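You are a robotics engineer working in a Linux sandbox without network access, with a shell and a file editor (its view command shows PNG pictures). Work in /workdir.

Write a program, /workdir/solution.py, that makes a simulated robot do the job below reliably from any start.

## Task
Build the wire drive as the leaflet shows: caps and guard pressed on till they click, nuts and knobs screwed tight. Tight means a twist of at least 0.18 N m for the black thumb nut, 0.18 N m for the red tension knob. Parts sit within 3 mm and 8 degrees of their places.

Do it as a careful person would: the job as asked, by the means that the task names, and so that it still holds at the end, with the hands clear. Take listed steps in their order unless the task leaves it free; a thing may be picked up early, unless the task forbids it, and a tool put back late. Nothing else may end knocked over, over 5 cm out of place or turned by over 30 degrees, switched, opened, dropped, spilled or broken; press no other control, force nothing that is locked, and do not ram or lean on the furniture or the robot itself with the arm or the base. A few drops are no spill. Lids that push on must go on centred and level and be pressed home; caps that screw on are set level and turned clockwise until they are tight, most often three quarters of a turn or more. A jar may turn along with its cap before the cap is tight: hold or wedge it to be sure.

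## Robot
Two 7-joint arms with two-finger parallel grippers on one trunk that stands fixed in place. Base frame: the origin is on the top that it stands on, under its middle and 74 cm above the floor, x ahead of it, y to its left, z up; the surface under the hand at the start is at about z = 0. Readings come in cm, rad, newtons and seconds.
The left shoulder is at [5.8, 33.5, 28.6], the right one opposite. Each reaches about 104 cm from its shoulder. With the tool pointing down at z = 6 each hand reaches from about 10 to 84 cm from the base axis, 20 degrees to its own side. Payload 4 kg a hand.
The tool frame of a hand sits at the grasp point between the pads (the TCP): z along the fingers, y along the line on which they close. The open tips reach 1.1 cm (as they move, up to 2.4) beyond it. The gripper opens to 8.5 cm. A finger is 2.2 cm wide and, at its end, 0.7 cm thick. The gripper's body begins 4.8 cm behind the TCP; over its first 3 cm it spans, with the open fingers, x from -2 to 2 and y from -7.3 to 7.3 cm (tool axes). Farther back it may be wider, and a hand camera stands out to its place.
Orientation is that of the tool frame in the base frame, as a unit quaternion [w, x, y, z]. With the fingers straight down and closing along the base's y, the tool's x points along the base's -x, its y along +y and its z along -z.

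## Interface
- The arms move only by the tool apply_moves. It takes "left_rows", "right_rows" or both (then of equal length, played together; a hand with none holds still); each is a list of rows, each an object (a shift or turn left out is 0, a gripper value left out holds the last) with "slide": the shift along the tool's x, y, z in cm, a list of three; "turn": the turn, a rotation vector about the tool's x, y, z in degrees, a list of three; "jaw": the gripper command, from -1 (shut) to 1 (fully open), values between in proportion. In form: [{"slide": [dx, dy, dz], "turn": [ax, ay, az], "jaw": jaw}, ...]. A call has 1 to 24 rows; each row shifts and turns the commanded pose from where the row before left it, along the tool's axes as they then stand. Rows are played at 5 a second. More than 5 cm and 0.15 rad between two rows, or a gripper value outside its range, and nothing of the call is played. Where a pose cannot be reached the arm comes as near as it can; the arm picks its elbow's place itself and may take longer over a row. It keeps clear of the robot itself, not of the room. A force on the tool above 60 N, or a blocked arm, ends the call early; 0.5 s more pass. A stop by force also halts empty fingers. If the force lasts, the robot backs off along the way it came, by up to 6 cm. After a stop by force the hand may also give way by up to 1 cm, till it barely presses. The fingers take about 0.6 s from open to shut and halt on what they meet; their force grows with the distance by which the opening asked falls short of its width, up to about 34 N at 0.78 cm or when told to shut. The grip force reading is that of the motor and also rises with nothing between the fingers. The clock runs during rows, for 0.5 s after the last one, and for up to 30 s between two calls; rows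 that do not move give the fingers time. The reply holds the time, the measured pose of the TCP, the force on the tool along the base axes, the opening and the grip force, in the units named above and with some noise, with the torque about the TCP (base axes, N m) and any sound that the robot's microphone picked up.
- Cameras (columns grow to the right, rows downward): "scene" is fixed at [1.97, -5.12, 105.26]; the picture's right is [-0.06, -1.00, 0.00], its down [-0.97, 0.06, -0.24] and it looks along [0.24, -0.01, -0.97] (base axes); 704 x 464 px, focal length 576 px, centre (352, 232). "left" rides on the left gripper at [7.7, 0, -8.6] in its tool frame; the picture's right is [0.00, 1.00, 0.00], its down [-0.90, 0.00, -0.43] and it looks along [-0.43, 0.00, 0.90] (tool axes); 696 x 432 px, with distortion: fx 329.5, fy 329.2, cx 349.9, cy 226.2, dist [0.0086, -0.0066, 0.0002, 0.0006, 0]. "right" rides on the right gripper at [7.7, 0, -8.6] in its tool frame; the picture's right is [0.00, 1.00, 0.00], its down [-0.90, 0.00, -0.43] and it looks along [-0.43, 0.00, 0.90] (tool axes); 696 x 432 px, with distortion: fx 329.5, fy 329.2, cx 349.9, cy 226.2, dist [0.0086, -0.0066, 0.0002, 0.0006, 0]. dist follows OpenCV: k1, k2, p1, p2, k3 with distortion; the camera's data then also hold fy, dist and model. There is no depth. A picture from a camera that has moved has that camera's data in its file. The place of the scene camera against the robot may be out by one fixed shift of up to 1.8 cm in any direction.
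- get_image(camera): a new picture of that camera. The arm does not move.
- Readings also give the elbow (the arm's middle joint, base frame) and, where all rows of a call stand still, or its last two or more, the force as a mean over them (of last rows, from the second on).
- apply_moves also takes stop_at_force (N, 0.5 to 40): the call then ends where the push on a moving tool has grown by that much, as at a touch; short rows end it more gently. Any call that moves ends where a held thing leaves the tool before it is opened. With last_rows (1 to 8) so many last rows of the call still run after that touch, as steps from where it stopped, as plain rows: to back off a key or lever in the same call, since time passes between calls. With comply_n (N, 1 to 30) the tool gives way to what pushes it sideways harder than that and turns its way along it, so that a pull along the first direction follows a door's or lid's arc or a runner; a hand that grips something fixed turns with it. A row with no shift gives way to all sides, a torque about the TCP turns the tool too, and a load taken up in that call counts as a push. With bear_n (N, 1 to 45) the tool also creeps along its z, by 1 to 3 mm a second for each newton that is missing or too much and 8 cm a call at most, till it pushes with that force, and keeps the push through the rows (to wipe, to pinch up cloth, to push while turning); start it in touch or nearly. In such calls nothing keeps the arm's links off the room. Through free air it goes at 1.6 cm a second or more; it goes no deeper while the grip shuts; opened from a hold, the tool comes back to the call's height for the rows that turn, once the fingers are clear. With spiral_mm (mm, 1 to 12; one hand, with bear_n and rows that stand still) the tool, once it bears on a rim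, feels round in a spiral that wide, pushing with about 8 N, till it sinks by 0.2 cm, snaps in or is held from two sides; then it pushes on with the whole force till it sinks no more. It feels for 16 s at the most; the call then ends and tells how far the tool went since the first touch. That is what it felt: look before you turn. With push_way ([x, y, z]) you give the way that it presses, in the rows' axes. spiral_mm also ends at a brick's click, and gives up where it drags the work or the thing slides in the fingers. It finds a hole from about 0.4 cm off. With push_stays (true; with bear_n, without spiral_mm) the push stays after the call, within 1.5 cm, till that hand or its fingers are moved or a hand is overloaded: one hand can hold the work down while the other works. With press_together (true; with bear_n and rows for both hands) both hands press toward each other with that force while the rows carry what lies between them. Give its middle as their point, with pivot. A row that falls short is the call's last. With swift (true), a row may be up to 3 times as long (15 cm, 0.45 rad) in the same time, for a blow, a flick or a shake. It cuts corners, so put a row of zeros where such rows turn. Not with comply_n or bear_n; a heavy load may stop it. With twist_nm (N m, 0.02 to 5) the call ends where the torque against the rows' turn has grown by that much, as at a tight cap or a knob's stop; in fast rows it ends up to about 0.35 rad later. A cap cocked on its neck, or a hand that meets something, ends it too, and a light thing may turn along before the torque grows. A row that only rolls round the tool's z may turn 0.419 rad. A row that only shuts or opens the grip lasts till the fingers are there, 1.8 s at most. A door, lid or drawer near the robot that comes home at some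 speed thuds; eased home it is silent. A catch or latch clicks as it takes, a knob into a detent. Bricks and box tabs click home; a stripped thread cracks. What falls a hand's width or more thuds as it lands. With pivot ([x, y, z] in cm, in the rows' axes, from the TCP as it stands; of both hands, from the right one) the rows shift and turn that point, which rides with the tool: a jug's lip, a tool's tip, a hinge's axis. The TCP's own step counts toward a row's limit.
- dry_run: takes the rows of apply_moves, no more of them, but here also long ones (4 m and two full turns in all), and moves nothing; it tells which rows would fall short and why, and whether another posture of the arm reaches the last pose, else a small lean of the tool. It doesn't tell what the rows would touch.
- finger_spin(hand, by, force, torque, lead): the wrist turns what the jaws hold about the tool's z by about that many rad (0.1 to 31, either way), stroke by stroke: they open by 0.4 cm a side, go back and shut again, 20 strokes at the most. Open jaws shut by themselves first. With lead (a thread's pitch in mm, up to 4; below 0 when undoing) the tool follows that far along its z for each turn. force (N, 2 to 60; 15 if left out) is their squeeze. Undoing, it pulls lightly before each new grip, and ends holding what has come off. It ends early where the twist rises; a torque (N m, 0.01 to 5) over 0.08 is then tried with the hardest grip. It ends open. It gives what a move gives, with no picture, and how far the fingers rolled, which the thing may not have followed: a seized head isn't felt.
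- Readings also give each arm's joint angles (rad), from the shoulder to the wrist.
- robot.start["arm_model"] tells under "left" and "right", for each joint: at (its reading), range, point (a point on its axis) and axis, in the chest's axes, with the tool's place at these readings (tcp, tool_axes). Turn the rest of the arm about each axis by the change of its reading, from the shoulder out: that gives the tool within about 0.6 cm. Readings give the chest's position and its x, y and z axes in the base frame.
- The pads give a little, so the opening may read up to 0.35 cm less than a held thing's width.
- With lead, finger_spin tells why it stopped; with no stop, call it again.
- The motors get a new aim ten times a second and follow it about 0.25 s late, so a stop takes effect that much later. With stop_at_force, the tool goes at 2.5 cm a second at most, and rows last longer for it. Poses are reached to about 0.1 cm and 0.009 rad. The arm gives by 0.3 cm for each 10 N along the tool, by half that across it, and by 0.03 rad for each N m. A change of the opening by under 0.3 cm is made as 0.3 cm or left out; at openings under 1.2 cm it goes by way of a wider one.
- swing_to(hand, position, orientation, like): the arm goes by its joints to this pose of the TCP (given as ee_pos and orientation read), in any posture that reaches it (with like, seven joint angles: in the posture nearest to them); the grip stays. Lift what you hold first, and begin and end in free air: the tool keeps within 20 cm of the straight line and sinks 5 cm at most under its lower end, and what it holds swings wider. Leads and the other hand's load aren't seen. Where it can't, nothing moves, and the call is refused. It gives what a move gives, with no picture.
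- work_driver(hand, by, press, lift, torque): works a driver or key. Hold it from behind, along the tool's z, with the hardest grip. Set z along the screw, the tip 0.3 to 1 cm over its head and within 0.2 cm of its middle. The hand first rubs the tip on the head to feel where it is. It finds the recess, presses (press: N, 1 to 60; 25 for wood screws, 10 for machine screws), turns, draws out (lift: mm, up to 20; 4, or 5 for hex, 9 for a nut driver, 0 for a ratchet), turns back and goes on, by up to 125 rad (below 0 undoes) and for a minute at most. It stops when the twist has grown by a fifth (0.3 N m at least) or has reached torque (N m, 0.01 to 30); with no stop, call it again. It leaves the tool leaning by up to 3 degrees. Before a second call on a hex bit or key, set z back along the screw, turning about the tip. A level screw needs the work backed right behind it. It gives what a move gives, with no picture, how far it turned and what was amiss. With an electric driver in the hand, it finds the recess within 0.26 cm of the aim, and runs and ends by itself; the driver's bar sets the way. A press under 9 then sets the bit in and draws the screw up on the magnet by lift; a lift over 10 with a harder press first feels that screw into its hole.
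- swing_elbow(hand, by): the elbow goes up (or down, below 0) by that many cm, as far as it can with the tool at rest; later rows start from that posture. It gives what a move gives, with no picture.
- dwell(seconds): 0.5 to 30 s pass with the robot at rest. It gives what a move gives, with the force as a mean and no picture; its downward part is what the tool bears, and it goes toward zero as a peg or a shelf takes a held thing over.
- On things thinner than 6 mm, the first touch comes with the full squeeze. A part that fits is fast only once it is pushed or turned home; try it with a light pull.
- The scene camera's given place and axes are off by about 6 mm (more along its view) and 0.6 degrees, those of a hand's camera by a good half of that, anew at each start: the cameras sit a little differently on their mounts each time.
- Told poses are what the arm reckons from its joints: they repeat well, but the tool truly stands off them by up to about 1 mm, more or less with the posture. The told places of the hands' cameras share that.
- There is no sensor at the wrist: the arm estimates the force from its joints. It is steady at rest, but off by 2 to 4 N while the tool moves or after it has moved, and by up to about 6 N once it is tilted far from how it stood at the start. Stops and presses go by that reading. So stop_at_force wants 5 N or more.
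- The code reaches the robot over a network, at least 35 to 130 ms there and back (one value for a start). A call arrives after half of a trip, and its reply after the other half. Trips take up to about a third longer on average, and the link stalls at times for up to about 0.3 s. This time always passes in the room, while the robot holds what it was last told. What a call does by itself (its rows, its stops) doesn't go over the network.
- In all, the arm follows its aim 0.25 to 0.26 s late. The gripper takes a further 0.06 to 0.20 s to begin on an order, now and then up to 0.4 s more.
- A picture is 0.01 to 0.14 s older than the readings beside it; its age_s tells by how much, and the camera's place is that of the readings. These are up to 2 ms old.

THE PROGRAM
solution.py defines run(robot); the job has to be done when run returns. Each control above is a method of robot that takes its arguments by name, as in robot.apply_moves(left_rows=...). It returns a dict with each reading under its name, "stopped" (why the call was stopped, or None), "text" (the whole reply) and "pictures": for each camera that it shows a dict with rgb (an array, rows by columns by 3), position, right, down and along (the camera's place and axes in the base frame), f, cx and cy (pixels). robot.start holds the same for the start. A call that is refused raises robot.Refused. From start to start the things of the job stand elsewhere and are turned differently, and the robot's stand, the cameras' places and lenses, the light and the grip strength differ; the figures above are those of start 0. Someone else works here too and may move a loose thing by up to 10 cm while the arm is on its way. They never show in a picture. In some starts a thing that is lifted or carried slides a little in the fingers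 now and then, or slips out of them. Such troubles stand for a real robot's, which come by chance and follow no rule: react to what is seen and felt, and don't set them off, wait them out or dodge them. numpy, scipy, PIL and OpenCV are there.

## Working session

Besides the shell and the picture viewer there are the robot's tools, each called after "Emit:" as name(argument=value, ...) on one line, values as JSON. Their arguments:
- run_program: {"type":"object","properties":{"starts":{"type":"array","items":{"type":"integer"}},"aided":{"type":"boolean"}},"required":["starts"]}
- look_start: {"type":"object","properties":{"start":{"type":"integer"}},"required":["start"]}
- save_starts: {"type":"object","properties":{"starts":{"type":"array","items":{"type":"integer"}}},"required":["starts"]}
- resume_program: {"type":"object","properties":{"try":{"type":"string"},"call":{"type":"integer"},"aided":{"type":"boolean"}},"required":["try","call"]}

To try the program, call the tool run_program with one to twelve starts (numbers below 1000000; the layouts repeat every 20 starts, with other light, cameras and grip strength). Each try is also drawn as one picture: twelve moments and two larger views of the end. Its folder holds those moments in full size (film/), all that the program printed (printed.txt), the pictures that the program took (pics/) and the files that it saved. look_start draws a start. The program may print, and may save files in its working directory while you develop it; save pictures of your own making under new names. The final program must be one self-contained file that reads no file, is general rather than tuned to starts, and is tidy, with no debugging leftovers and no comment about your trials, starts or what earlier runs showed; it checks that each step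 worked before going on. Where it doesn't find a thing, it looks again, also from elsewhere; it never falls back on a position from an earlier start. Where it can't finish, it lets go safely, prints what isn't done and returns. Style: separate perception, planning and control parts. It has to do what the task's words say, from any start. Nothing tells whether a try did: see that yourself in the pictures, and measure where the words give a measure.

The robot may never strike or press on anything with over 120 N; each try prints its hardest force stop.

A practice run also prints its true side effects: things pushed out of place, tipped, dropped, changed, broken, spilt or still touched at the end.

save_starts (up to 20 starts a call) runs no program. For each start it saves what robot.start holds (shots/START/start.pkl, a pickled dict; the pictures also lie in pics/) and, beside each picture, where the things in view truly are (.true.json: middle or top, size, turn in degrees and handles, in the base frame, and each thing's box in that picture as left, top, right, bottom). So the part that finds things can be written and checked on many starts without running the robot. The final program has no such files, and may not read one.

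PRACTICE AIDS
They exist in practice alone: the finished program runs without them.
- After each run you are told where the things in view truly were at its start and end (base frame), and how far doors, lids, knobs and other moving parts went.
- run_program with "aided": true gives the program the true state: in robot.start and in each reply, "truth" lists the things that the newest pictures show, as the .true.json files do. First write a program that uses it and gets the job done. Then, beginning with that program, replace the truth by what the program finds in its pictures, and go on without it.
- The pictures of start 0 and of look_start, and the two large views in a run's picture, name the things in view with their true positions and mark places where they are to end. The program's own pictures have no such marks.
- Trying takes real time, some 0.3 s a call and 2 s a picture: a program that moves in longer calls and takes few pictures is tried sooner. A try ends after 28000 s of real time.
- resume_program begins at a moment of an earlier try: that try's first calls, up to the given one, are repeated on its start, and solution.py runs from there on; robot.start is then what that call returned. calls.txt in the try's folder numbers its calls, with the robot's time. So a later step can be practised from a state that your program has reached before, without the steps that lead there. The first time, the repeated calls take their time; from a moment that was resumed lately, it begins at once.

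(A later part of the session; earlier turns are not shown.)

Emit:
run_program(starts=[11,12,13,14,15,16,17,18,19,25,26,28], aided=true)

```text
start 11: the program ran to its end; ended at 1655 s after 566 calls; force stops 0; side effects: none; picture: runs/020_start11/film.png
truly, at the start (base frame, cm): small gear middle [33.8, 18.2, 0.6], turned -96.0 degrees; blue wire guide middle [47.0, 19.8, 2.0], turned -170.0 degrees; white wire guide middle [16.3, 31.9, 2.0], turned -42.0 degrees; green wire guide middle [37.1, 34.3, 2.0], turned -99.0 degrees; large gear middle [13.9, 10.9, 0.6], turned -62.0 degrees; grooved feed roll middle [27.4, 27.3, 0.6], turned 119.0 degrees; pressure arm middle [20.2, 3.1, 1.6], turned 151.0 degrees; pressure roll middle [32.6, -37.3, 0.6], turned -170.0 degrees; large gear middle [45.0, 26.4, 0.6], turned 25.0 degrees; grooved feed roll middle [30.9, 33.8, 0.6], turned 15.0 degrees; pressure arm middle [41.1, -11.7, 1.6], turned 67.0 degrees; pressure roll middle [27.9, -12.8, 0.6], turned -148.0 degrees; gear guard middle [26.1, -24.2, 0.7], turned -38.0 degrees; black thumb nut middle [43.0, 36.7, 1.5], turned -137.0 degrees; axle cap middle [48.3, -18.0, 0.6], turned 45.0 degrees; red tension knob middle [17.6, -3.6, 1.1], turned -19.0 degrees
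truly, at the end (base frame, cm): small gear middle [29.5, 4.0, 5.0], turned -20.0 degrees; blue wire guide middle [32.9, 11.5, 5.6], turned 90.0 degrees; white wire guide middle [32.8, 4.0, 5.6], turned 90.0 degrees; green wire guide middle [32.9, -3.5, 5.6], turned 90.0 degrees; large gear middle [30.9, 0.4, 5.0], turned -47.0 degrees; grooved feed roll middle [30.9, 7.6, 6.2], turned 162.0 degrees; pressure arm middle [34.8, 7.6, 6.0], turned 90.0 degrees; pressure roll middle [34.8, 7.6, 6.2], turned 175.0 degrees; large gear middle [31.0, 7.6, 5.0], turned -50.0 degrees; grooved feed roll middle [30.9, 0.4, 6.2], turned -153.0 degrees; pressure arm middle [34.7, 0.4, 6.0], turned 90.0 degrees; pressure roll middle [34.7, 0.4, 6.2], turned -175.0 degrees; gear guard middle [29.5, 4.0, 6.3], turned 51.0 degrees; black thumb nut middle [30.9, 7.6, 8.3], turned -166.0 degrees; axle cap middle [34.8, 7.6, 7.5], turned -90.0 degrees; red tension knob middle [34.7, -2.3, 7.7], turned -9.0 degrees
black thumb nut: the part slipped out of the fingers
red tension knob: the part could not be taken
red tension knob: the part slipped out of the fingers
red tension knob: the part could not be taken
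The wire drive is built.

start 12: the program ran to its end; ended at 1395 s after 379 calls; force stops 0; side effects: none; picture: runs/020_start12/film.png
truly, at the start (base frame, cm): small gear middle [17.3, 30.5, 0.6], turned -4.0 degrees; blue wire guide middle [42.5, 42.9, 2.0], turned 38.0 degrees; white wire guide middle [21.8, 48.6, 2.0], turned -15.0 degrees; green wire guide middle [43.3, 48.7, 2.0], turned 17.0 degrees; large gear middle [9.9, 22.6, 0.6], turned -19.0 degrees; grooved feed roll middle [14.3, 12.0, 0.6], turned -27.0 degrees; pressure arm middle [41.4, -4.7, 1.6], turned -70.0 degrees; pressure roll middle [25.0, -20.7, 0.6], turned -96.0 degrees; large gear middle [27.1, 36.3, 0.6], turned -85.0 degrees; grooved feed roll middle [45.9, 33.5, 0.6], turned 50.0 degrees; pressure arm middle [34.1, -3.4, 1.6], turned 72.0 degrees; pressure roll middle [19.5, -4.5, 0.6], turned -171.0 degrees; gear guard middle [13.0, -5.2, 0.7], turned -141.0 degrees; black thumb nut middle [33.3, 47.2, 1.5], turned -127.0 degrees; axle cap middle [21.7, 12.8, 0.6], turned -120.0 degrees; red tension knob middle [33.9, -30.7, 1.1], turned -39.0 degrees
truly, at the end (base frame, cm): small gear middle [29.5, 14.1, 5.0], turned 85.0 degrees; blue wire guide middle [32.9, 21.5, 5.6], turned -90.0 degrees; white wire guide middle [32.8, 14.1, 5.6], turned -90.0 degrees; green wire guide middle [32.8, 6.5, 5.6], turned -89.0 degrees; large gear middle [30.9, 10.4, 5.0], turned 55.0 degrees; grooved feed roll middle [31.0, 17.6, 6.2], turned 35.0 degrees; pressure arm middle [34.7, 10.4, 6.0], turned -90.0 degrees; pressure roll middle [34.7, 10.4, 6.2], turned -124.0 degrees; large gear middle [31.0, 17.7, 5.0], turned -85.0 degrees; grooved feed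 roll middle [30.9, 10.4, 6.2], turned 93.0 degrees; pressure arm middle [34.7, 17.6, 6.0], turned 90.0 degrees; pressure roll middle [34.8, 17.6, 6.2], turned 98.0 degrees; gear guard middle [29.5, 14.0, 6.3], turned -158.0 degrees; black thumb nut middle [30.9, 17.6, 8.3], turned 172.0 degrees; axle cap middle [34.7, 17.6, 7.5], turned 135.0 degrees; red tension knob middle [34.7, 7.7, 7.7], turned -16.0 degrees
The wire drive is built.

start 13: the program ran to its end; ended at 1283 s after 320 calls; force stops 0; side effects: none; picture: runs/020_start13/film.png
truly, at the start (base frame, cm): small gear middle [34.3, 5.5, 0.6], turned 177.0 degrees; blue wire guide middle [41.9, 27.9, 2.0], turned -167.0 degrees; white wire guide middle [43.8, -2.4, 2.0], turned 12.0 degrees; green wire guide middle [21.3, 11.6, 2.0], turned -178.0 degrees; large gear middle [13.6, 9.6, 0.6], turned 107.0 degrees; grooved feed roll middle [42.5, 2.8, 0.6], turned 161.0 degrees; pressure arm middle [47.0, -54.6, 1.6], turned 151.0 degrees; pressure roll middle [29.2, -29.7, 0.6], turned 112.0 degrees; large gear middle [57.7, 16.5, 0.6], turned -149.0 degrees; grooved feed roll middle [35.7, 12.8, 0.6], turned 115.0 degrees; pressure arm middle [40.7, -42.5, 1.6], turned 104.0 degrees; pressure roll middle [43.3, -34.5, 0.6], turned -5.0 degrees; gear guard middle [22.5, -12.6, 0.7], turned 179.0 degrees; black thumb nut middle [36.7, 0.5, 1.5], turned -171.0 degrees; axle cap middle [21.7, -45.8, 0.6], turned -151.0 degrees; red tension knob middle [30.3, -37.8, 1.1], turned -92.0 degrees
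truly, at the end (base frame, cm): small gear middle [29.6, -16.0, 5.0], turned -136.0 degrees; blue wire guide middle [32.8, -8.5, 5.6], turned 91.0 degrees; white wire guide middle [32.8, -16.0, 5.6], turned 90.0 degrees; green wire guide middle [32.9, -23.5, 5.6], turned 90.0 degrees; large gear middle [30.9, -12.4, 5.0], turned 122.0 degrees; grooved feed roll middle [31.0, -19.6, 6.2], turned 55.0 degrees; pressure arm middle [34.8, -19.6, 6.0], turned -90.0 degrees; pressure roll middle [34.8, -19.6, 6.2], turned 112.0 degrees; large gear middle [30.9, -19.6, 5.0], turned 136.0 degrees; grooved feed roll middle [31.0, -12.4, 6.2], turned 116.0 degrees; pressure arm middle [34.8, -12.4, 6.0], turned -90.0 degrees; pressure roll middle [34.8, -12.4, 6.2], turned -20.0 degrees; gear guard middle [29.5, -16.0, 6.3], turned 178.0 degrees; black thumb nut middle [31.0, -19.6, 8.3], turned -157.0 degrees; axle cap middle [34.8, -19.6, 7.5], turned -62.0 degrees; red tension knob middle [34.7, -22.3, 7.7], turned -11.0 degrees
large gear: the fingers did not close on the part
The wire drive is built.

start 14: the program ran to its end; ended at 627 s after 387 calls; force stops 0; side effects: none; picture: runs/020_start14/film.png
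truly, at the start (base frame, cm): small gear middle [25.2, 23.3, 0.6], turned 50.0 degrees; blue wire guide middle [50.1, 6.6, 2.0], turned 144.0 degrees; white wire guide middle [30.2, 40.0, 2.0], turned -175.0 degrees; green wire guide middle [12.8, 23.6, 2.0], turned -143.0 degrees; large gear middle [33.7, 32.1, 0.6], turned 134.0 degrees; grooved feed roll middle [5.8, 13.2, 0.6], turned -2.0 degrees; pressure arm middle [39.9, -18.0, 1.6], turned 9.0 degrees; pressure roll middle [12.0, 5.0, 0.6], turned -81.0 degrees; large gear middle [18.5, 6.2, 0.6], turned 110.0 degrees; grooved feed roll middle [45.0, 17.8, 0.6], turned 67.0 degrees; pressure arm middle [16.9, -18.3, 1.6], turned 75.0 degrees; pressure roll middle [16.5, -6.6, 0.6], turned -52.0 degrees; gear guard middle [31.2, -16.9, 0.7], turned -108.0 degrees; black thumb nut middle [14.9, 15.9, 1.5], turned 147.0 degrees; axle cap middle [38.3, -12.1, 0.6], turned 150.0 degrees; red tension knob middle [44.2, -9.3, 1.1], turned 51.0 degrees
truly, at the end (base frame, cm): small gear middle [29.6, 4.1, 5.0], turned 139.0 degrees; blue wire guide middle [32.9, 11.5, 5.6], turned 90.0 degrees; white wire guide middle [32.9, 4.0, 5.6], turned -90.0 degrees; green wire guide middle [32.8, -3.5, 5.6], turned -90.0 degrees; large gear middle [31.0, 7.7, 5.0], turned 45.0 degrees; grooved feed roll middle [31.0, 0.4, 6.2], turned 20.0 degrees; pressure arm middle [34.8, 7.6, 6.0], turned 90.0 degrees; pressure roll middle [34.8, 7.6, 6.2], turned -176.0 degrees; large gear middle [31.0, 0.4, 5.0], turned 66.0 degrees; grooved feed roll middle [31.0, 7.6, 6.2], turned 52.0 degrees; pressure arm middle [34.8, 0.4, 6.0], turned -90.0 degrees; pressure roll middle [26.3, -7.4, 1.8], turned 61.0 degrees; gear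 guard middle [31.2, -16.9, 0.7], turned -108.0 degrees; black thumb nut middle [14.9, 15.9, 1.5], turned 147.0 degrees; axle cap middle [38.3, -12.1, 0.6], turned 150.0 degrees; red tension knob middle [44.2, -9.3, 1.1], turned 51.0 degrees
pressure roll: the part slipped out of the fingers
pressure roll: the part slipped out of the fingers
pressure roll: the part was not found
pressure roll: the part was not found
pressure roll: the part was not found
pressure roll: the part was not found
Not finished, because the pressure roll could not be fitted. Still to fit: pressure roll, gear guard, axle cap, axle cap, black thumb nut, black thumb nut, red tension knob, red tension knob.

start 15: the program ran to its end; ended at 381 s after 198 calls; force stops 0; side effects: none; picture: runs/020_start15/film.png
truly, at the start (base frame, cm): small gear middle [20.7, 13.8, 0.6], turned -63.0 degrees; blue wire guide middle [43.3, 38.3, 2.0], turned 23.0 degrees; white wire guide middle [46.6, 19.1, 2.0], turned 145.0 degrees; green wire guide middle [39.8, 15.3, 2.0], turned -147.0 degrees; large gear middle [12.2, 21.5, 0.6], turned 99.0 degrees; grooved feed roll middle [31.7, 29.0, 0.6], turned 161.0 degrees; pressure arm middle [13.2, -2.3, 1.6], turned -24.0 degrees; pressure roll middle [47.4, -19.8, 0.6], turned -107.0 degrees; large gear middle [10.1, 6.1, 0.6], turned -25.0 degrees; grooved feed roll middle [29.2, 11.5, 0.6], turned 1.0 degrees; pressure arm middle [45.9, -30.8, 1.6], turned -38.0 degrees; pressure roll middle [37.9, -22.7, 0.6], turned -43.0 degrees; gear guard middle [23.2, -35.6, 0.7], turned 64.0 degrees; black thumb nut middle [36.8, 10.9, 1.5], turned -170.0 degrees; axle cap middle [19.9, -14.5, 0.6], turned 90.0 degrees; red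 tension knob middle [31.1, -27.8, 1.1], turned -16.0 degrees
truly, at the end (base frame, cm): small gear middle [29.6, -5.9, 5.0], turned -34.0 degrees; blue wire guide middle [32.9, 1.5, 5.6], turned -90.0 degrees; white wire guide middle [32.9, -6.0, 5.6], turned 90.0 degrees; green wire guide middle [32.8, -13.5, 5.6], turned 91.0 degrees; large gear middle [31.0, -9.6, 5.0], turned -170.0 degrees; grooved feed roll middle [31.7, 29.0, 0.6], turned 161.0 degrees; pressure arm middle [22.6, -1.4, 1.6], turned -56.0 degrees; pressure roll middle [47.4, -19.8, 0.6], turned -107.0 degrees; large gear middle [31.0, -2.4, 5.0], turned -11.0 degrees; grooved feed roll middle [29.2, 11.5, 0.6], turned 1.0 degrees; pressure arm middle [35.4, -2.5, 6.0], turned 78.0 degrees; pressure roll middle [37.9, -22.7, 0.6], turned -43.0 degrees; gear guard middle [23.2, -35.6, 0.7], turned 64.0 degrees; black thumb nut middle [36.8, 10.9, 1.5], turned -170.0 degrees; axle cap middle [19.9, -14.5, 0.6], turned 90.0 degrees; red tension knob middle [31.1, -27.8, 1.1], turned -16.0 degrees
pressure arm: the part is not on its seat as it should be
pressure arm: the left hand did not arrive (out of reach)
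pressure arm: the left hand did not arrive (out of reach)
pressure arm: the part slipped out of the fingers
pressure arm: the left hand did not arrive (out of reach)
Not finished, because the pressure arm could not be fitted. Still to fit: pressure arm, pressure arm, grooved feed roll, grooved feed roll, pressure roll, pressure roll, gear guard, axle cap, axle cap, black thumb nut, black thumb nut, red tension knob, red tension knob.

start 16: the program ran to its end; ended at 1093 s after 398 calls; force stops 0; side effects: none; picture: runs/020_start16/film.png
truly, at the start (base frame, cm): small gear middle [31.3, 13.2, 0.6], turned -32.0 degrees; blue wire guide middle [28.5, 25.5, 2.0], turned -67.0 degrees; white wire guide middle [22.9, 40.4, 2.0], turned 24.0 degrees; green wire guide middle [51.7, 28.1, 2.0], turned -45.0 degrees; large gear middle [12.7, 20.5, 0.6], turned 74.0 degrees; grooved feed roll middle [35.1, 31.7, 0.6], turned -31.0 degrees; pressure arm middle [27.8, -28.7, 1.6], turned -77.0 degrees; pressure roll middle [11.0, -3.4, 0.6], turned 14.0 degrees; large gear middle [34.9, 24.2, 0.6], turned 67.0 degrees; grooved feed roll middle [43.1, 29.2, 0.6], turned -136.0 degrees; pressure arm middle [9.7, -14.3, 1.6], turned -135.0 degrees; pressure roll middle [17.2, -12.7, 0.6], turned -85.0 degrees; gear guard middle [44.0, -22.0, 0.7], turned 148.0 degrees; black thumb nut middle [25.7, 19.0, 1.5], turned 120.0 degrees; axle cap middle [45.1, -5.6, 0.6], turned 105.0 degrees; red tension knob middle [38.4, -31.7, 1.1], turned 76.0 degrees
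truly, at the end (base frame, cm): small gear middle [24.6, -1.0, 5.0], turned 44.0 degrees; blue wire guide middle [27.9, 6.4, 5.6], turned 90.0 degrees; white wire guide middle [27.8, -1.0, 5.6], turned -90.0 degrees; green wire guide middle [27.9, -8.5, 5.6], turned -90.0 degrees; large gear middle [26.0, -4.6, 5.0], turned 148.0 degrees; grooved feed roll middle [26.0, 2.6, 6.2], turned -59.0 degrees; pressure arm middle [29.8, -4.6, 6.0], turned -90.0 degrees; pressure roll middle [29.8, 2.6, 6.2], turned -5.0 degrees; large gear middle [25.9, 2.6, 5.0], turned -8.0 degrees; grooved feed roll middle [26.0, -4.6, 6.2], turned 88.0 degrees; pressure arm middle [29.8, 2.6, 6.0], turned -90.0 degrees; pressure roll middle [29.8, -4.7, 6.2], turned -144.0 degrees; gear guard middle [24.5, -1.0, 6.3], turned 105.0 degrees; black thumb nut middle [26.0, -4.6, 8.3], turned 106.0 degrees; axle cap middle [29.8, 2.6, 7.5], turned -45.0 degrees; red tension knob middle [38.5, -31.6, 1.1], turned 80.0 degrees
axle cap: the fingers did not close on the part
red tension knob: the right hand did not arrive (out of reach)
red tension knob: the right hand did not arrive (out of reach)
red tension knob: the right hand did not arrive (out of reach)
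red tension knob: the fingers met something on their way down
red tension knob: the right hand did not arrive (out of reach)
Not finished, because the red tension knob could not be fitted. Still to fit: red tension knob, red tension knob.

start 17: the program ran to its end; ended at 1263 s after 480 calls; force stops 0; side effects: none; picture: runs/020_start17/film.png
truly, at the start (base frame, cm): small gear middle [18.7, -21.2, 0.6], turned 112.0 degrees; blue wire guide middle [40.0, 12.7, 2.0], turned -40.0 degrees; white wire guide middle [18.6, 19.3, 2.0], turned 171.0 degrees; green wire guide middle [46.7, 15.6, 2.0], turned 79.0 degrees; large gear middle [35.3, -1.2, 0.6], turned 86.0 degrees; grooved feed roll middle [23.7, 1.2, 0.6], turned 145.0 degrees; pressure arm middle [41.7, -47.6, 1.6], turned 168.0 degrees; pressure roll middle [19.2, -46.0, 0.6], turned 86.0 degrees; large gear middle [39.4, 22.1, 0.6], turned 175.0 degrees; grooved feed roll middle [14.2, -6.2, 0.6], turned 104.0 degrees; pressure arm middle [17.7, -36.7, 1.6], turned -39.0 degrees; pressure roll middle [54.7, -42.9, 0.6], turned -175.0 degrees; gear guard middle [20.5, -5.3, 0.7], turned 39.0 degrees; black thumb nut middle [46.0, 0.6, 1.5], turned 153.0 degrees; axle cap middle [35.2, -57.5, 0.6], turned -63.0 degrees; red tension knob middle [46.4, -31.5, 1.1], turned 66.0 degrees
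truly, at the end (base frame, cm): small gear middle [29.6, -16.0, 5.0], turned -22.0 degrees; blue wire guide middle [32.9, -8.5, 5.6], turned -90.0 degrees; white wire guide middle [32.9, -16.0, 5.6], turned 90.0 degrees; green wire guide middle [32.9, -23.5, 5.6], turned 90.0 degrees; large gear middle [31.0, -12.4, 5.0], turned 133.0 degrees; grooved feed roll middle [31.0, -19.6, 6.2], turned 69.0 degrees; pressure arm middle [34.8, -12.4, 6.0], turned -90.0 degrees; pressure roll middle [34.9, -19.6, 6.2], turned -144.0 degrees; large gear middle [31.0, -19.6, 5.0], turned 100.0 degrees; grooved feed roll middle [31.0, -12.4, 6.2], turned -28.0 degrees; pressure arm middle [34.8, -19.6, 6.0], turned 90.0 degrees; pressure roll middle [34.8, -12.4, 6.2], turned -125.0 degrees; gear guard middle [29.6, -16.0, 6.3], turned 12.0 degrees; black thumb nut middle [31.0, -12.4, 8.3], turned 170.0 degrees; axle cap middle [34.8, -12.4, 7.5], turned -17.0 degrees; red tension knob middle [46.4, -31.5, 1.1], turned 66.0 degrees
pressure roll: the right hand did not arrive (out of reach)
axle cap: the fingers did not close on the part
black thumb nut: screwing was stopped (the jaws are shut, and hold nothing)
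black thumb nut: the part was not found
black thumb nut: the part was not found
black thumb nut: the part was not found
black thumb nut: the part was not found
Not finished, because the black thumb nut could not be fitted. Still to fit: black thumb nut, red tension knob, red tension knob.

start 18: the program ran to its end; ended at 1458 s after 409 calls; force stops 0; side effects: none; picture: runs/020_start18/film.png
truly, at the start (base frame, cm): small gear middle [7.1, -11.1, 0.6], turned 31.0 degrees; blue wire guide middle [32.4, -0.7, 2.0], turned 160.0 degrees; white wire guide middle [23.1, 10.6, 2.0], turned 135.0 degrees; green wire guide middle [45.7, -1.1, 2.0], turned 50.0 degrees; large gear middle [41.4, 7.5, 0.6], turned 124.0 degrees; grooved feed roll middle [39.4, 0.2, 0.6], turned -62.0 degrees; pressure arm middle [45.3, -41.7, 1.6], turned -120.0 degrees; pressure roll middle [12.3, -50.8, 0.6], turned -168.0 degrees; large gear middle [22.0, -14.8, 0.6], turned -10.0 degrees; grooved feed roll middle [43.6, 23.5, 0.6], turned -6.0 degrees; pressure arm middle [39.3, -52.6, 1.6], turned -99.0 degrees; pressure roll middle [12.3, -39.2, 0.6], turned -86.0 degrees; gear guard middle [32.4, -35.8, 0.7], turned -88.0 degrees; axle cap middle [21.4, -22.6, 0.6], turned -33.0 degrees; red tension knob middle [21.6, -34.6, 1.1], turned 26.0 degrees; black thumb nut middle [15.4, 14.6, 1.5], turned 13.0 degrees
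truly, at the end (base frame, cm): small gear middle [29.6, -16.0, 5.0], turned 109.0 degrees; blue wire guide middle [32.8, -8.5, 5.6], turned 90.0 degrees; white wire guide middle [32.8, -16.0, 5.6], turned 90.0 degrees; green wire guide middle [32.9, -23.5, 5.6], turned 90.0 degrees; large gear middle [31.0, -12.4, 5.0], turned 64.0 degrees; grooved feed roll middle [31.0, -19.6, 6.2], turned -154.0 degrees; pressure arm middle [34.8, -19.5, 6.0], turned -90.0 degrees; pressure roll middle [34.8, -12.4, 6.2], turned -5.0 degrees; large gear middle [31.0, -19.6, 5.0], turned 5.0 degrees; grooved feed roll middle [30.9, -12.4, 6.2], turned -30.0 degrees; pressure arm middle [34.8, -12.4, 6.0], turned 90.0 degrees; pressure roll middle [34.8, -19.6, 6.2], turned 27.0 degrees; gear guard middle [29.5, -16.0, 6.3], turned -87.0 degrees; black thumb nut middle [31.0, -12.4, 8.3], turned -103.0 degrees; axle cap middle [34.8, -19.5, 7.5], turned 116.0 degrees; red tension knob middle [34.7, -22.3, 7.7], turned -104.0 degrees
small gear: the part slipped out of the fingers
grooved feed roll: the fingers did not close on the part
The wire drive is built.

start 19: the program ran to its end; ended at 491 s after 309 calls; force stops 0; side effects: none; picture: runs/020_start19/film.png
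truly, at the start (base frame, cm): small gear middle [24.0, 19.0, 0.6], turned 143.0 degrees; blue wire guide middle [43.9, 45.4, 2.0], turned -126.0 degrees; white wire guide middle [27.7, 37.0, 2.0], turned -102.0 degrees; green wire guide middle [50.9, 38.2, 2.0], turned 23.0 degrees; large gear middle [36.8, 47.8, 0.6], turned -12.0 degrees; grooved feed roll middle [36.2, 21.3, 0.6], turned 102.0 degrees; pressure arm middle [44.4, -28.2, 1.6], turned 10.0 degrees; pressure roll middle [19.7, -1.0, 0.6], turned 133.0 degrees; large gear middle [40.7, 28.2, 0.6], turned -9.0 degrees; grooved feed roll middle [23.3, 26.1, 0.6], turned 166.0 degrees; pressure arm middle [41.5, -11.8, 1.6], turned 127.0 degrees; pressure roll middle [44.8, -37.1, 0.6], turned -123.0 degrees; black thumb nut middle [17.9, 7.4, 1.5], turned -146.0 degrees; axle cap middle [26.1, -30.3, 0.6], turned 154.0 degrees; red tension knob middle [34.0, -34.7, 1.1], turned -94.0 degrees; black thumb nut middle [50.6, 29.2, 1.5], turned 157.0 degrees
truly, at the end (base frame, cm): small gear middle [29.6, 4.0, 5.0], turned 173.0 degrees; blue wire guide middle [32.8, 11.5, 5.6], turned 89.0 degrees; white wire guide middle [32.7, 4.4, 5.9], turned -90.0 degrees; green wire guide middle [32.9, -3.5, 5.6], turned -90.0 degrees; large gear middle [31.0, 0.4, 5.0], turned -133.0 degrees; grooved feed roll middle [36.2, 21.3, 0.6], turned 102.0 degrees; pressure arm middle [35.4, 0.5, 6.0], turned 103.0 degrees; pressure roll middle [19.7, -1.0, 0.6], turned 133.0 degrees; large gear middle [31.0, 7.6, 5.0], turned -84.0 degrees; grooved feed roll middle [23.3, 26.1, 0.6], turned 166.0 degrees; pressure arm middle [34.7, 7.7, 6.0], turned -90.0 degrees; pressure roll middle [44.8, -37.1, 0.6], turned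 -123.0 degrees; gear guard middle [21.5, -19.3, 0.7], turned -142.0 degrees; black thumb nut middle [17.9, 7.4, 1.5], turned -146.0 degrees; axle cap middle [26.1, -30.3, 0.6], turned 154.0 degrees; red tension knob middle [34.0, -34.7, 1.1], turned -94.0 degrees
pressure arm: the part is not on its seat as it should be
pressure arm: the part was not found
pressure arm: the part was not found
pressure arm: the part was not found
pressure arm: the part was not found
Not finished, because the pressure arm could not be fitted. Still to fit: pressure arm, grooved feed roll, grooved feed roll, pressure roll, pressure roll, gear guard, axle cap, axle cap, black thumb nut, black thumb nut, red tension knob, red tension knob.

start 25: the program ran to its end; ended at 1422 s after 387 calls; force stops 0; side effects: none; picture: runs/020_start25/film.png
truly, at the start (base frame, cm): small gear middle [20.8, -19.3, 0.6], turned -51.0 degrees; blue wire guide middle [33.9, 5.2, 2.0], turned 4.0 degrees; white wire guide middle [26.4, 7.7, 2.0], turned 36.0 degrees; green wire guide middle [46.9, 8.8, 2.0], turned 27.0 degrees; large gear middle [31.4, 23.9, 0.6], turned 99.0 degrees; grooved feed roll middle [38.8, 20.5, 0.6], turned 165.0 degrees; pressure arm middle [60.3, -39.9, 1.6], turned 161.0 degrees; pressure roll middle [40.2, -51.3, 0.6], turned 45.0 degrees; large gear middle [19.5, -6.1, 0.6], turned 61.0 degrees; grooved feed roll middle [39.9, 2.6, 0.6], turned -100.0 degrees; pressure arm middle [35.3, -33.0, 1.6], turned -114.0 degrees; pressure roll middle [45.7, -39.0, 0.6], turned 50.0 degrees; gear guard middle [23.5, -35.4, 0.7], turned -17.0 degrees; black thumb nut middle [46.4, -1.7, 1.5], turned 44.0 degrees; axle cap middle [24.6, -44.5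, 0.6], turned -78.0 degrees; red tension knob middle [54.2, -48.7, 1.1], turned 120.0 degrees
truly, at the end (base frame, cm): small gear middle [29.6, -16.0, 5.0], turned -170.0 degrees; blue wire guide middle [32.9, -8.6, 5.6], turned -90.0 degrees; white wire guide middle [32.8, -16.0, 5.6], turned 90.0 degrees; green wire guide middle [32.9, -23.5, 5.6], turned -89.0 degrees; large gear middle [31.0, -12.4, 5.0], turned 24.0 degrees; grooved feed roll middle [31.0, -12.4, 6.2], turned 154.0 degrees; pressure arm middle [34.8, -19.6, 6.0], turned -90.0 degrees; pressure roll middle [34.8, -12.4, 6.2], turned 57.0 degrees; large gear middle [31.0, -19.6, 5.0], turned 106.0 degrees; grooved feed roll middle [31.0, -19.6, 6.2], turned 154.0 degrees; pressure arm middle [34.8, -12.4, 6.0], turned -90.0 degrees; pressure roll middle [34.8, -19.6, 6.2], turned 80.0 degrees; gear guard middle [29.6, -16.0, 6.3], turned 75.0 degrees; black thumb nut middle [31.0, -12.4, 8.3], turned -30.0 degrees; axle cap middle [34.8, -19.6, 7.5], turned 14.0 degrees; red tension knob middle [34.8, -9.7, 7.7], turned -46.0 degrees
pressure arm: the part slipped out of the fingers
black thumb nut: screwing was stopped (it turns too hard, or the strokes slip, at about 0.27 N m)
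black thumb nut: the part slipped out of the fingers
The wire drive is built.

start 26: the program ran to its end; ended at 1262 s after 385 calls; force stops 0; side effects: none; picture: runs/020_start26/film.png
truly, at the start (base frame, cm): small gear middle [23.8, 13.1, 0.6], turned 54.0 degrees; blue wire guide middle [39.6, 12.1, 2.0], turned -53.0 degrees; white wire guide middle [16.6, -1.8, 2.0], turned 125.0 degrees; green wire guide middle [36.8, 23.9, 2.0], turned 159.0 degrees; large gear middle [12.9, 24.9, 0.6], turned 26.0 degrees; grooved feed roll middle [33.7, 17.3, 0.6], turned -130.0 degrees; pressure arm middle [37.4, -43.5, 1.6], turned -162.0 degrees; pressure roll middle [40.7, -27.2, 0.6], turned -18.0 degrees; large gear middle [50.5, 14.9, 0.6], turned -153.0 degrees; grooved feed roll middle [20.5, 30.3, 0.6], turned 12.0 degrees; pressure arm middle [15.5, -42.5, 1.6], turned 143.0 degrees; pressure roll middle [34.0, -37.5, 0.6], turned 112.0 degrees; gear guard middle [5.8, -22.9, 0.7], turned -96.0 degrees; black thumb nut middle [16.1, 17.8, 1.5], turned 38.0 degrees; axle cap middle [48.3, -37.2, 0.6], turned 85.0 degrees; red tension knob middle [30.6, -27.3, 1.1], turned -133.0 degrees
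truly, at the end (base frame, cm): small gear middle [24.6, -11.0, 5.0], turned 100.0 degrees; blue wire guide middle [27.9, -3.5, 5.6], turned -90.0 degrees; white wire guide middle [27.8, -11.0, 5.6], turned 90.0 degrees; green wire guide middle [27.9, -18.5, 5.6], turned 89.0 degrees; large gear middle [26.0, -14.6, 5.0], turned 114.0 degrees; grooved feed roll middle [26.0, -7.4, 6.2], turned -143.0 degrees; pressure arm middle [29.8, -7.3, 6.0], turned -90.0 degrees; pressure roll middle [29.8, -14.5, 6.2], turned -1.0 degrees; large gear middle [26.0, -7.4, 5.0], turned -153.0 degrees; grooved feed roll middle [26.0, -14.6, 6.2], turned -37.0 degrees; pressure arm middle [29.8, -14.5, 6.0], turned 90.0 degrees; pressure roll middle [29.8, -7.3, 6.2], turned 97.0 degrees; gear guard middle [24.6, -11.0, 6.3], turned 111.0 degrees; black thumb nut middle [26.0, -14.6, 8.3], turned -104.0 degrees; axle cap middle [29.8, -7.3, 7.5], turned 84.0 degrees; red tension knob middle [30.6, -27.3, 1.1], turned -133.0 degrees
pressure arm: there is no way to take the part
gear guard: the right hand did not arrive (out of reach)
gear guard: the right hand did not arrive (out of reach)
gear guard: there is no way to take the part
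red tension knob: there is no way to take the part
red tension knob: there is no way to take the part
red tension knob: there is no way to take the part
red tension knob: there is no way to take the part
red tension knob: there is no way to take the part
Not finished, because the red tension knob could not be fitted. Still to fit: red tension knob.

start 28: the program ran to its end; ended at 1478 s after 425 calls; force stops 0; side effects: none; picture: runs/020_start28/film.png
truly, at the start (base frame, cm): small gear middle [34.3, 25.2, 0.6], turned -62.0 degrees; blue wire guide middle [49.6, 35.8, 2.0], turned 136.0 degrees; white wire guide middle [32.5, 19.7, 2.0], turned -48.0 degrees; green wire guide middle [29.1, 31.5, 2.0], turned 79.0 degrees; large gear middle [18.6, -11.5, 0.6], turned -43.0 degrees; grooved feed roll middle [19.9, 12.6, 0.6], turned 62.0 degrees; pressure arm middle [40.6, -23.0, 1.6], turned 125.0 degrees; pressure roll middle [10.0, -20.1, 0.6], turned -55.0 degrees; large gear middle [37.6, 34.3, 0.6], turned -43.0 degrees; grooved feed roll middle [21.4, 22.5, 0.6], turned -78.0 degrees; pressure arm middle [36.3, -30.9, 1.6], turned 28.0 degrees; pressure roll middle [33.0, -47.8, 0.6], turned 47.0 degrees; gear guard middle [25.5, -25.2, 0.7], turned 145.0 degrees; black thumb nut middle [41.8, 13.2, 1.5], turned 161.0 degrees; axle cap middle [41.5, -16.6, 0.6], turned 88.0 degrees; red tension knob middle [55.4, -23.0, 1.1], turned 121.0 degrees
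truly, at the end (base frame, cm): small gear middle [29.5, -1.0, 5.0], turned -47.0 degrees; blue wire guide middle [32.9, 6.5, 5.6], turned 90.0 degrees; white wire guide middle [32.9, -1.0, 5.6], turned -90.0 degrees; green wire guide middle [32.8, -8.5, 5.6], turned 90.0 degrees; large gear middle [31.0, -4.6, 5.0], turned -59.0 degrees; grooved feed roll middle [31.0, -4.6, 6.2], turned -36.0 degrees; pressure arm middle [34.8, 2.6, 5.9], turned -90.0 degrees; pressure roll middle [34.8, -4.6, 6.2], turned 35.0 degrees; large gear middle [31.0, 2.6, 5.0], turned -134.0 degrees; grooved feed roll middle [31.0, 2.6, 6.2], turned 9.0 degrees; pressure arm middle [34.8, -4.6, 6.0], turned 90.0 degrees; pressure roll middle [34.8, 2.5, 6.2], turned 61.0 degrees; gear guard middle [29.6, -1.0, 6.3], turned -140.0 degrees; black thumb nut middle [31.0, 2.6, 8.3], turned 168.0 degrees; axle cap middle [34.8, 2.6, 7.4], turned 57.0 degrees; red tension knob middle [34.8, 5.3, 7.7], turned -49.0 degrees
green wire guide: the part slipped out of the fingers
pressure roll: the part slipped out of the fingers
black thumb nut: the part slipped out of the fingers
black thumb nut: the left hand did not arrive (out of reach)
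black thumb nut: the left hand did not arrive (out of reach)
black thumb nut: the left hand did not arrive (out of reach)
The wire drive is built.
```

```bash
cd /workdir; wc -l src/*.py; ls runs | tail -30; cat dev/tr.sh dev/f.sh
```

```text
   15 src/00_head.py
  251 src/10_geometry.py
  187 src/20_product.py
   31 src/25_gripper.py
  141 src/30_edges.py
  145 src/35_fit.py
  265 src/40_detect.py
   56 src/45_bench.py
   69 src/50_reach.py
  250 src/55_grips.py
  172 src/60_hand.py
  357 src/70_build.py
 1939 total
012_start0
013_start0
014_start0
015_start0
016_start0
017_start1
017_start2
018_start1
019_start0
019_start10
019_start2
019_start3
019_start4
019_start5
019_start6
019_start7
019_start8
019_start9
020_start11
020_start12
020_start13
020_start14
020_start15
020_start16
020_start17
020_start18
020_start19
020_start25
020_start26
020_start28
#!/bin/bash
# tr.sh run [before] [after] [max]: context round troubles
grep -m${4:-3} -B${2:-9} -A${3:-6} '^!! [a-z]' runs/$1/trace.txt | grep -v " picture " | sed "s/{'stop_at_force': \([0-9]*\)}/s\1/; s/stopped in row/row/; s/ (\(left\|right\) hand)//; s/apply //; s/{'by.*1.0}//; s/{'bear_n.*3}/SPIRAL/; s/TRUE-d/T/" | cut -c1-${W:-170}
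f () 
{ 
    sed -n "/^== $2 /,/^== $(($2+1)) /p" runs/$1/trace.txt | sed "s/{'stop_at_force': \([0-9]*\)}/s\1/; s/stopped in row/row/; s/ (\(left\|right\) hand)//; s/apply //; s/{'by.*1.0}//; s/{'bear_n.*3}/SPIRAL/; s/TRUE-d/T/" | cut -c1-140 | head -$3
}
```

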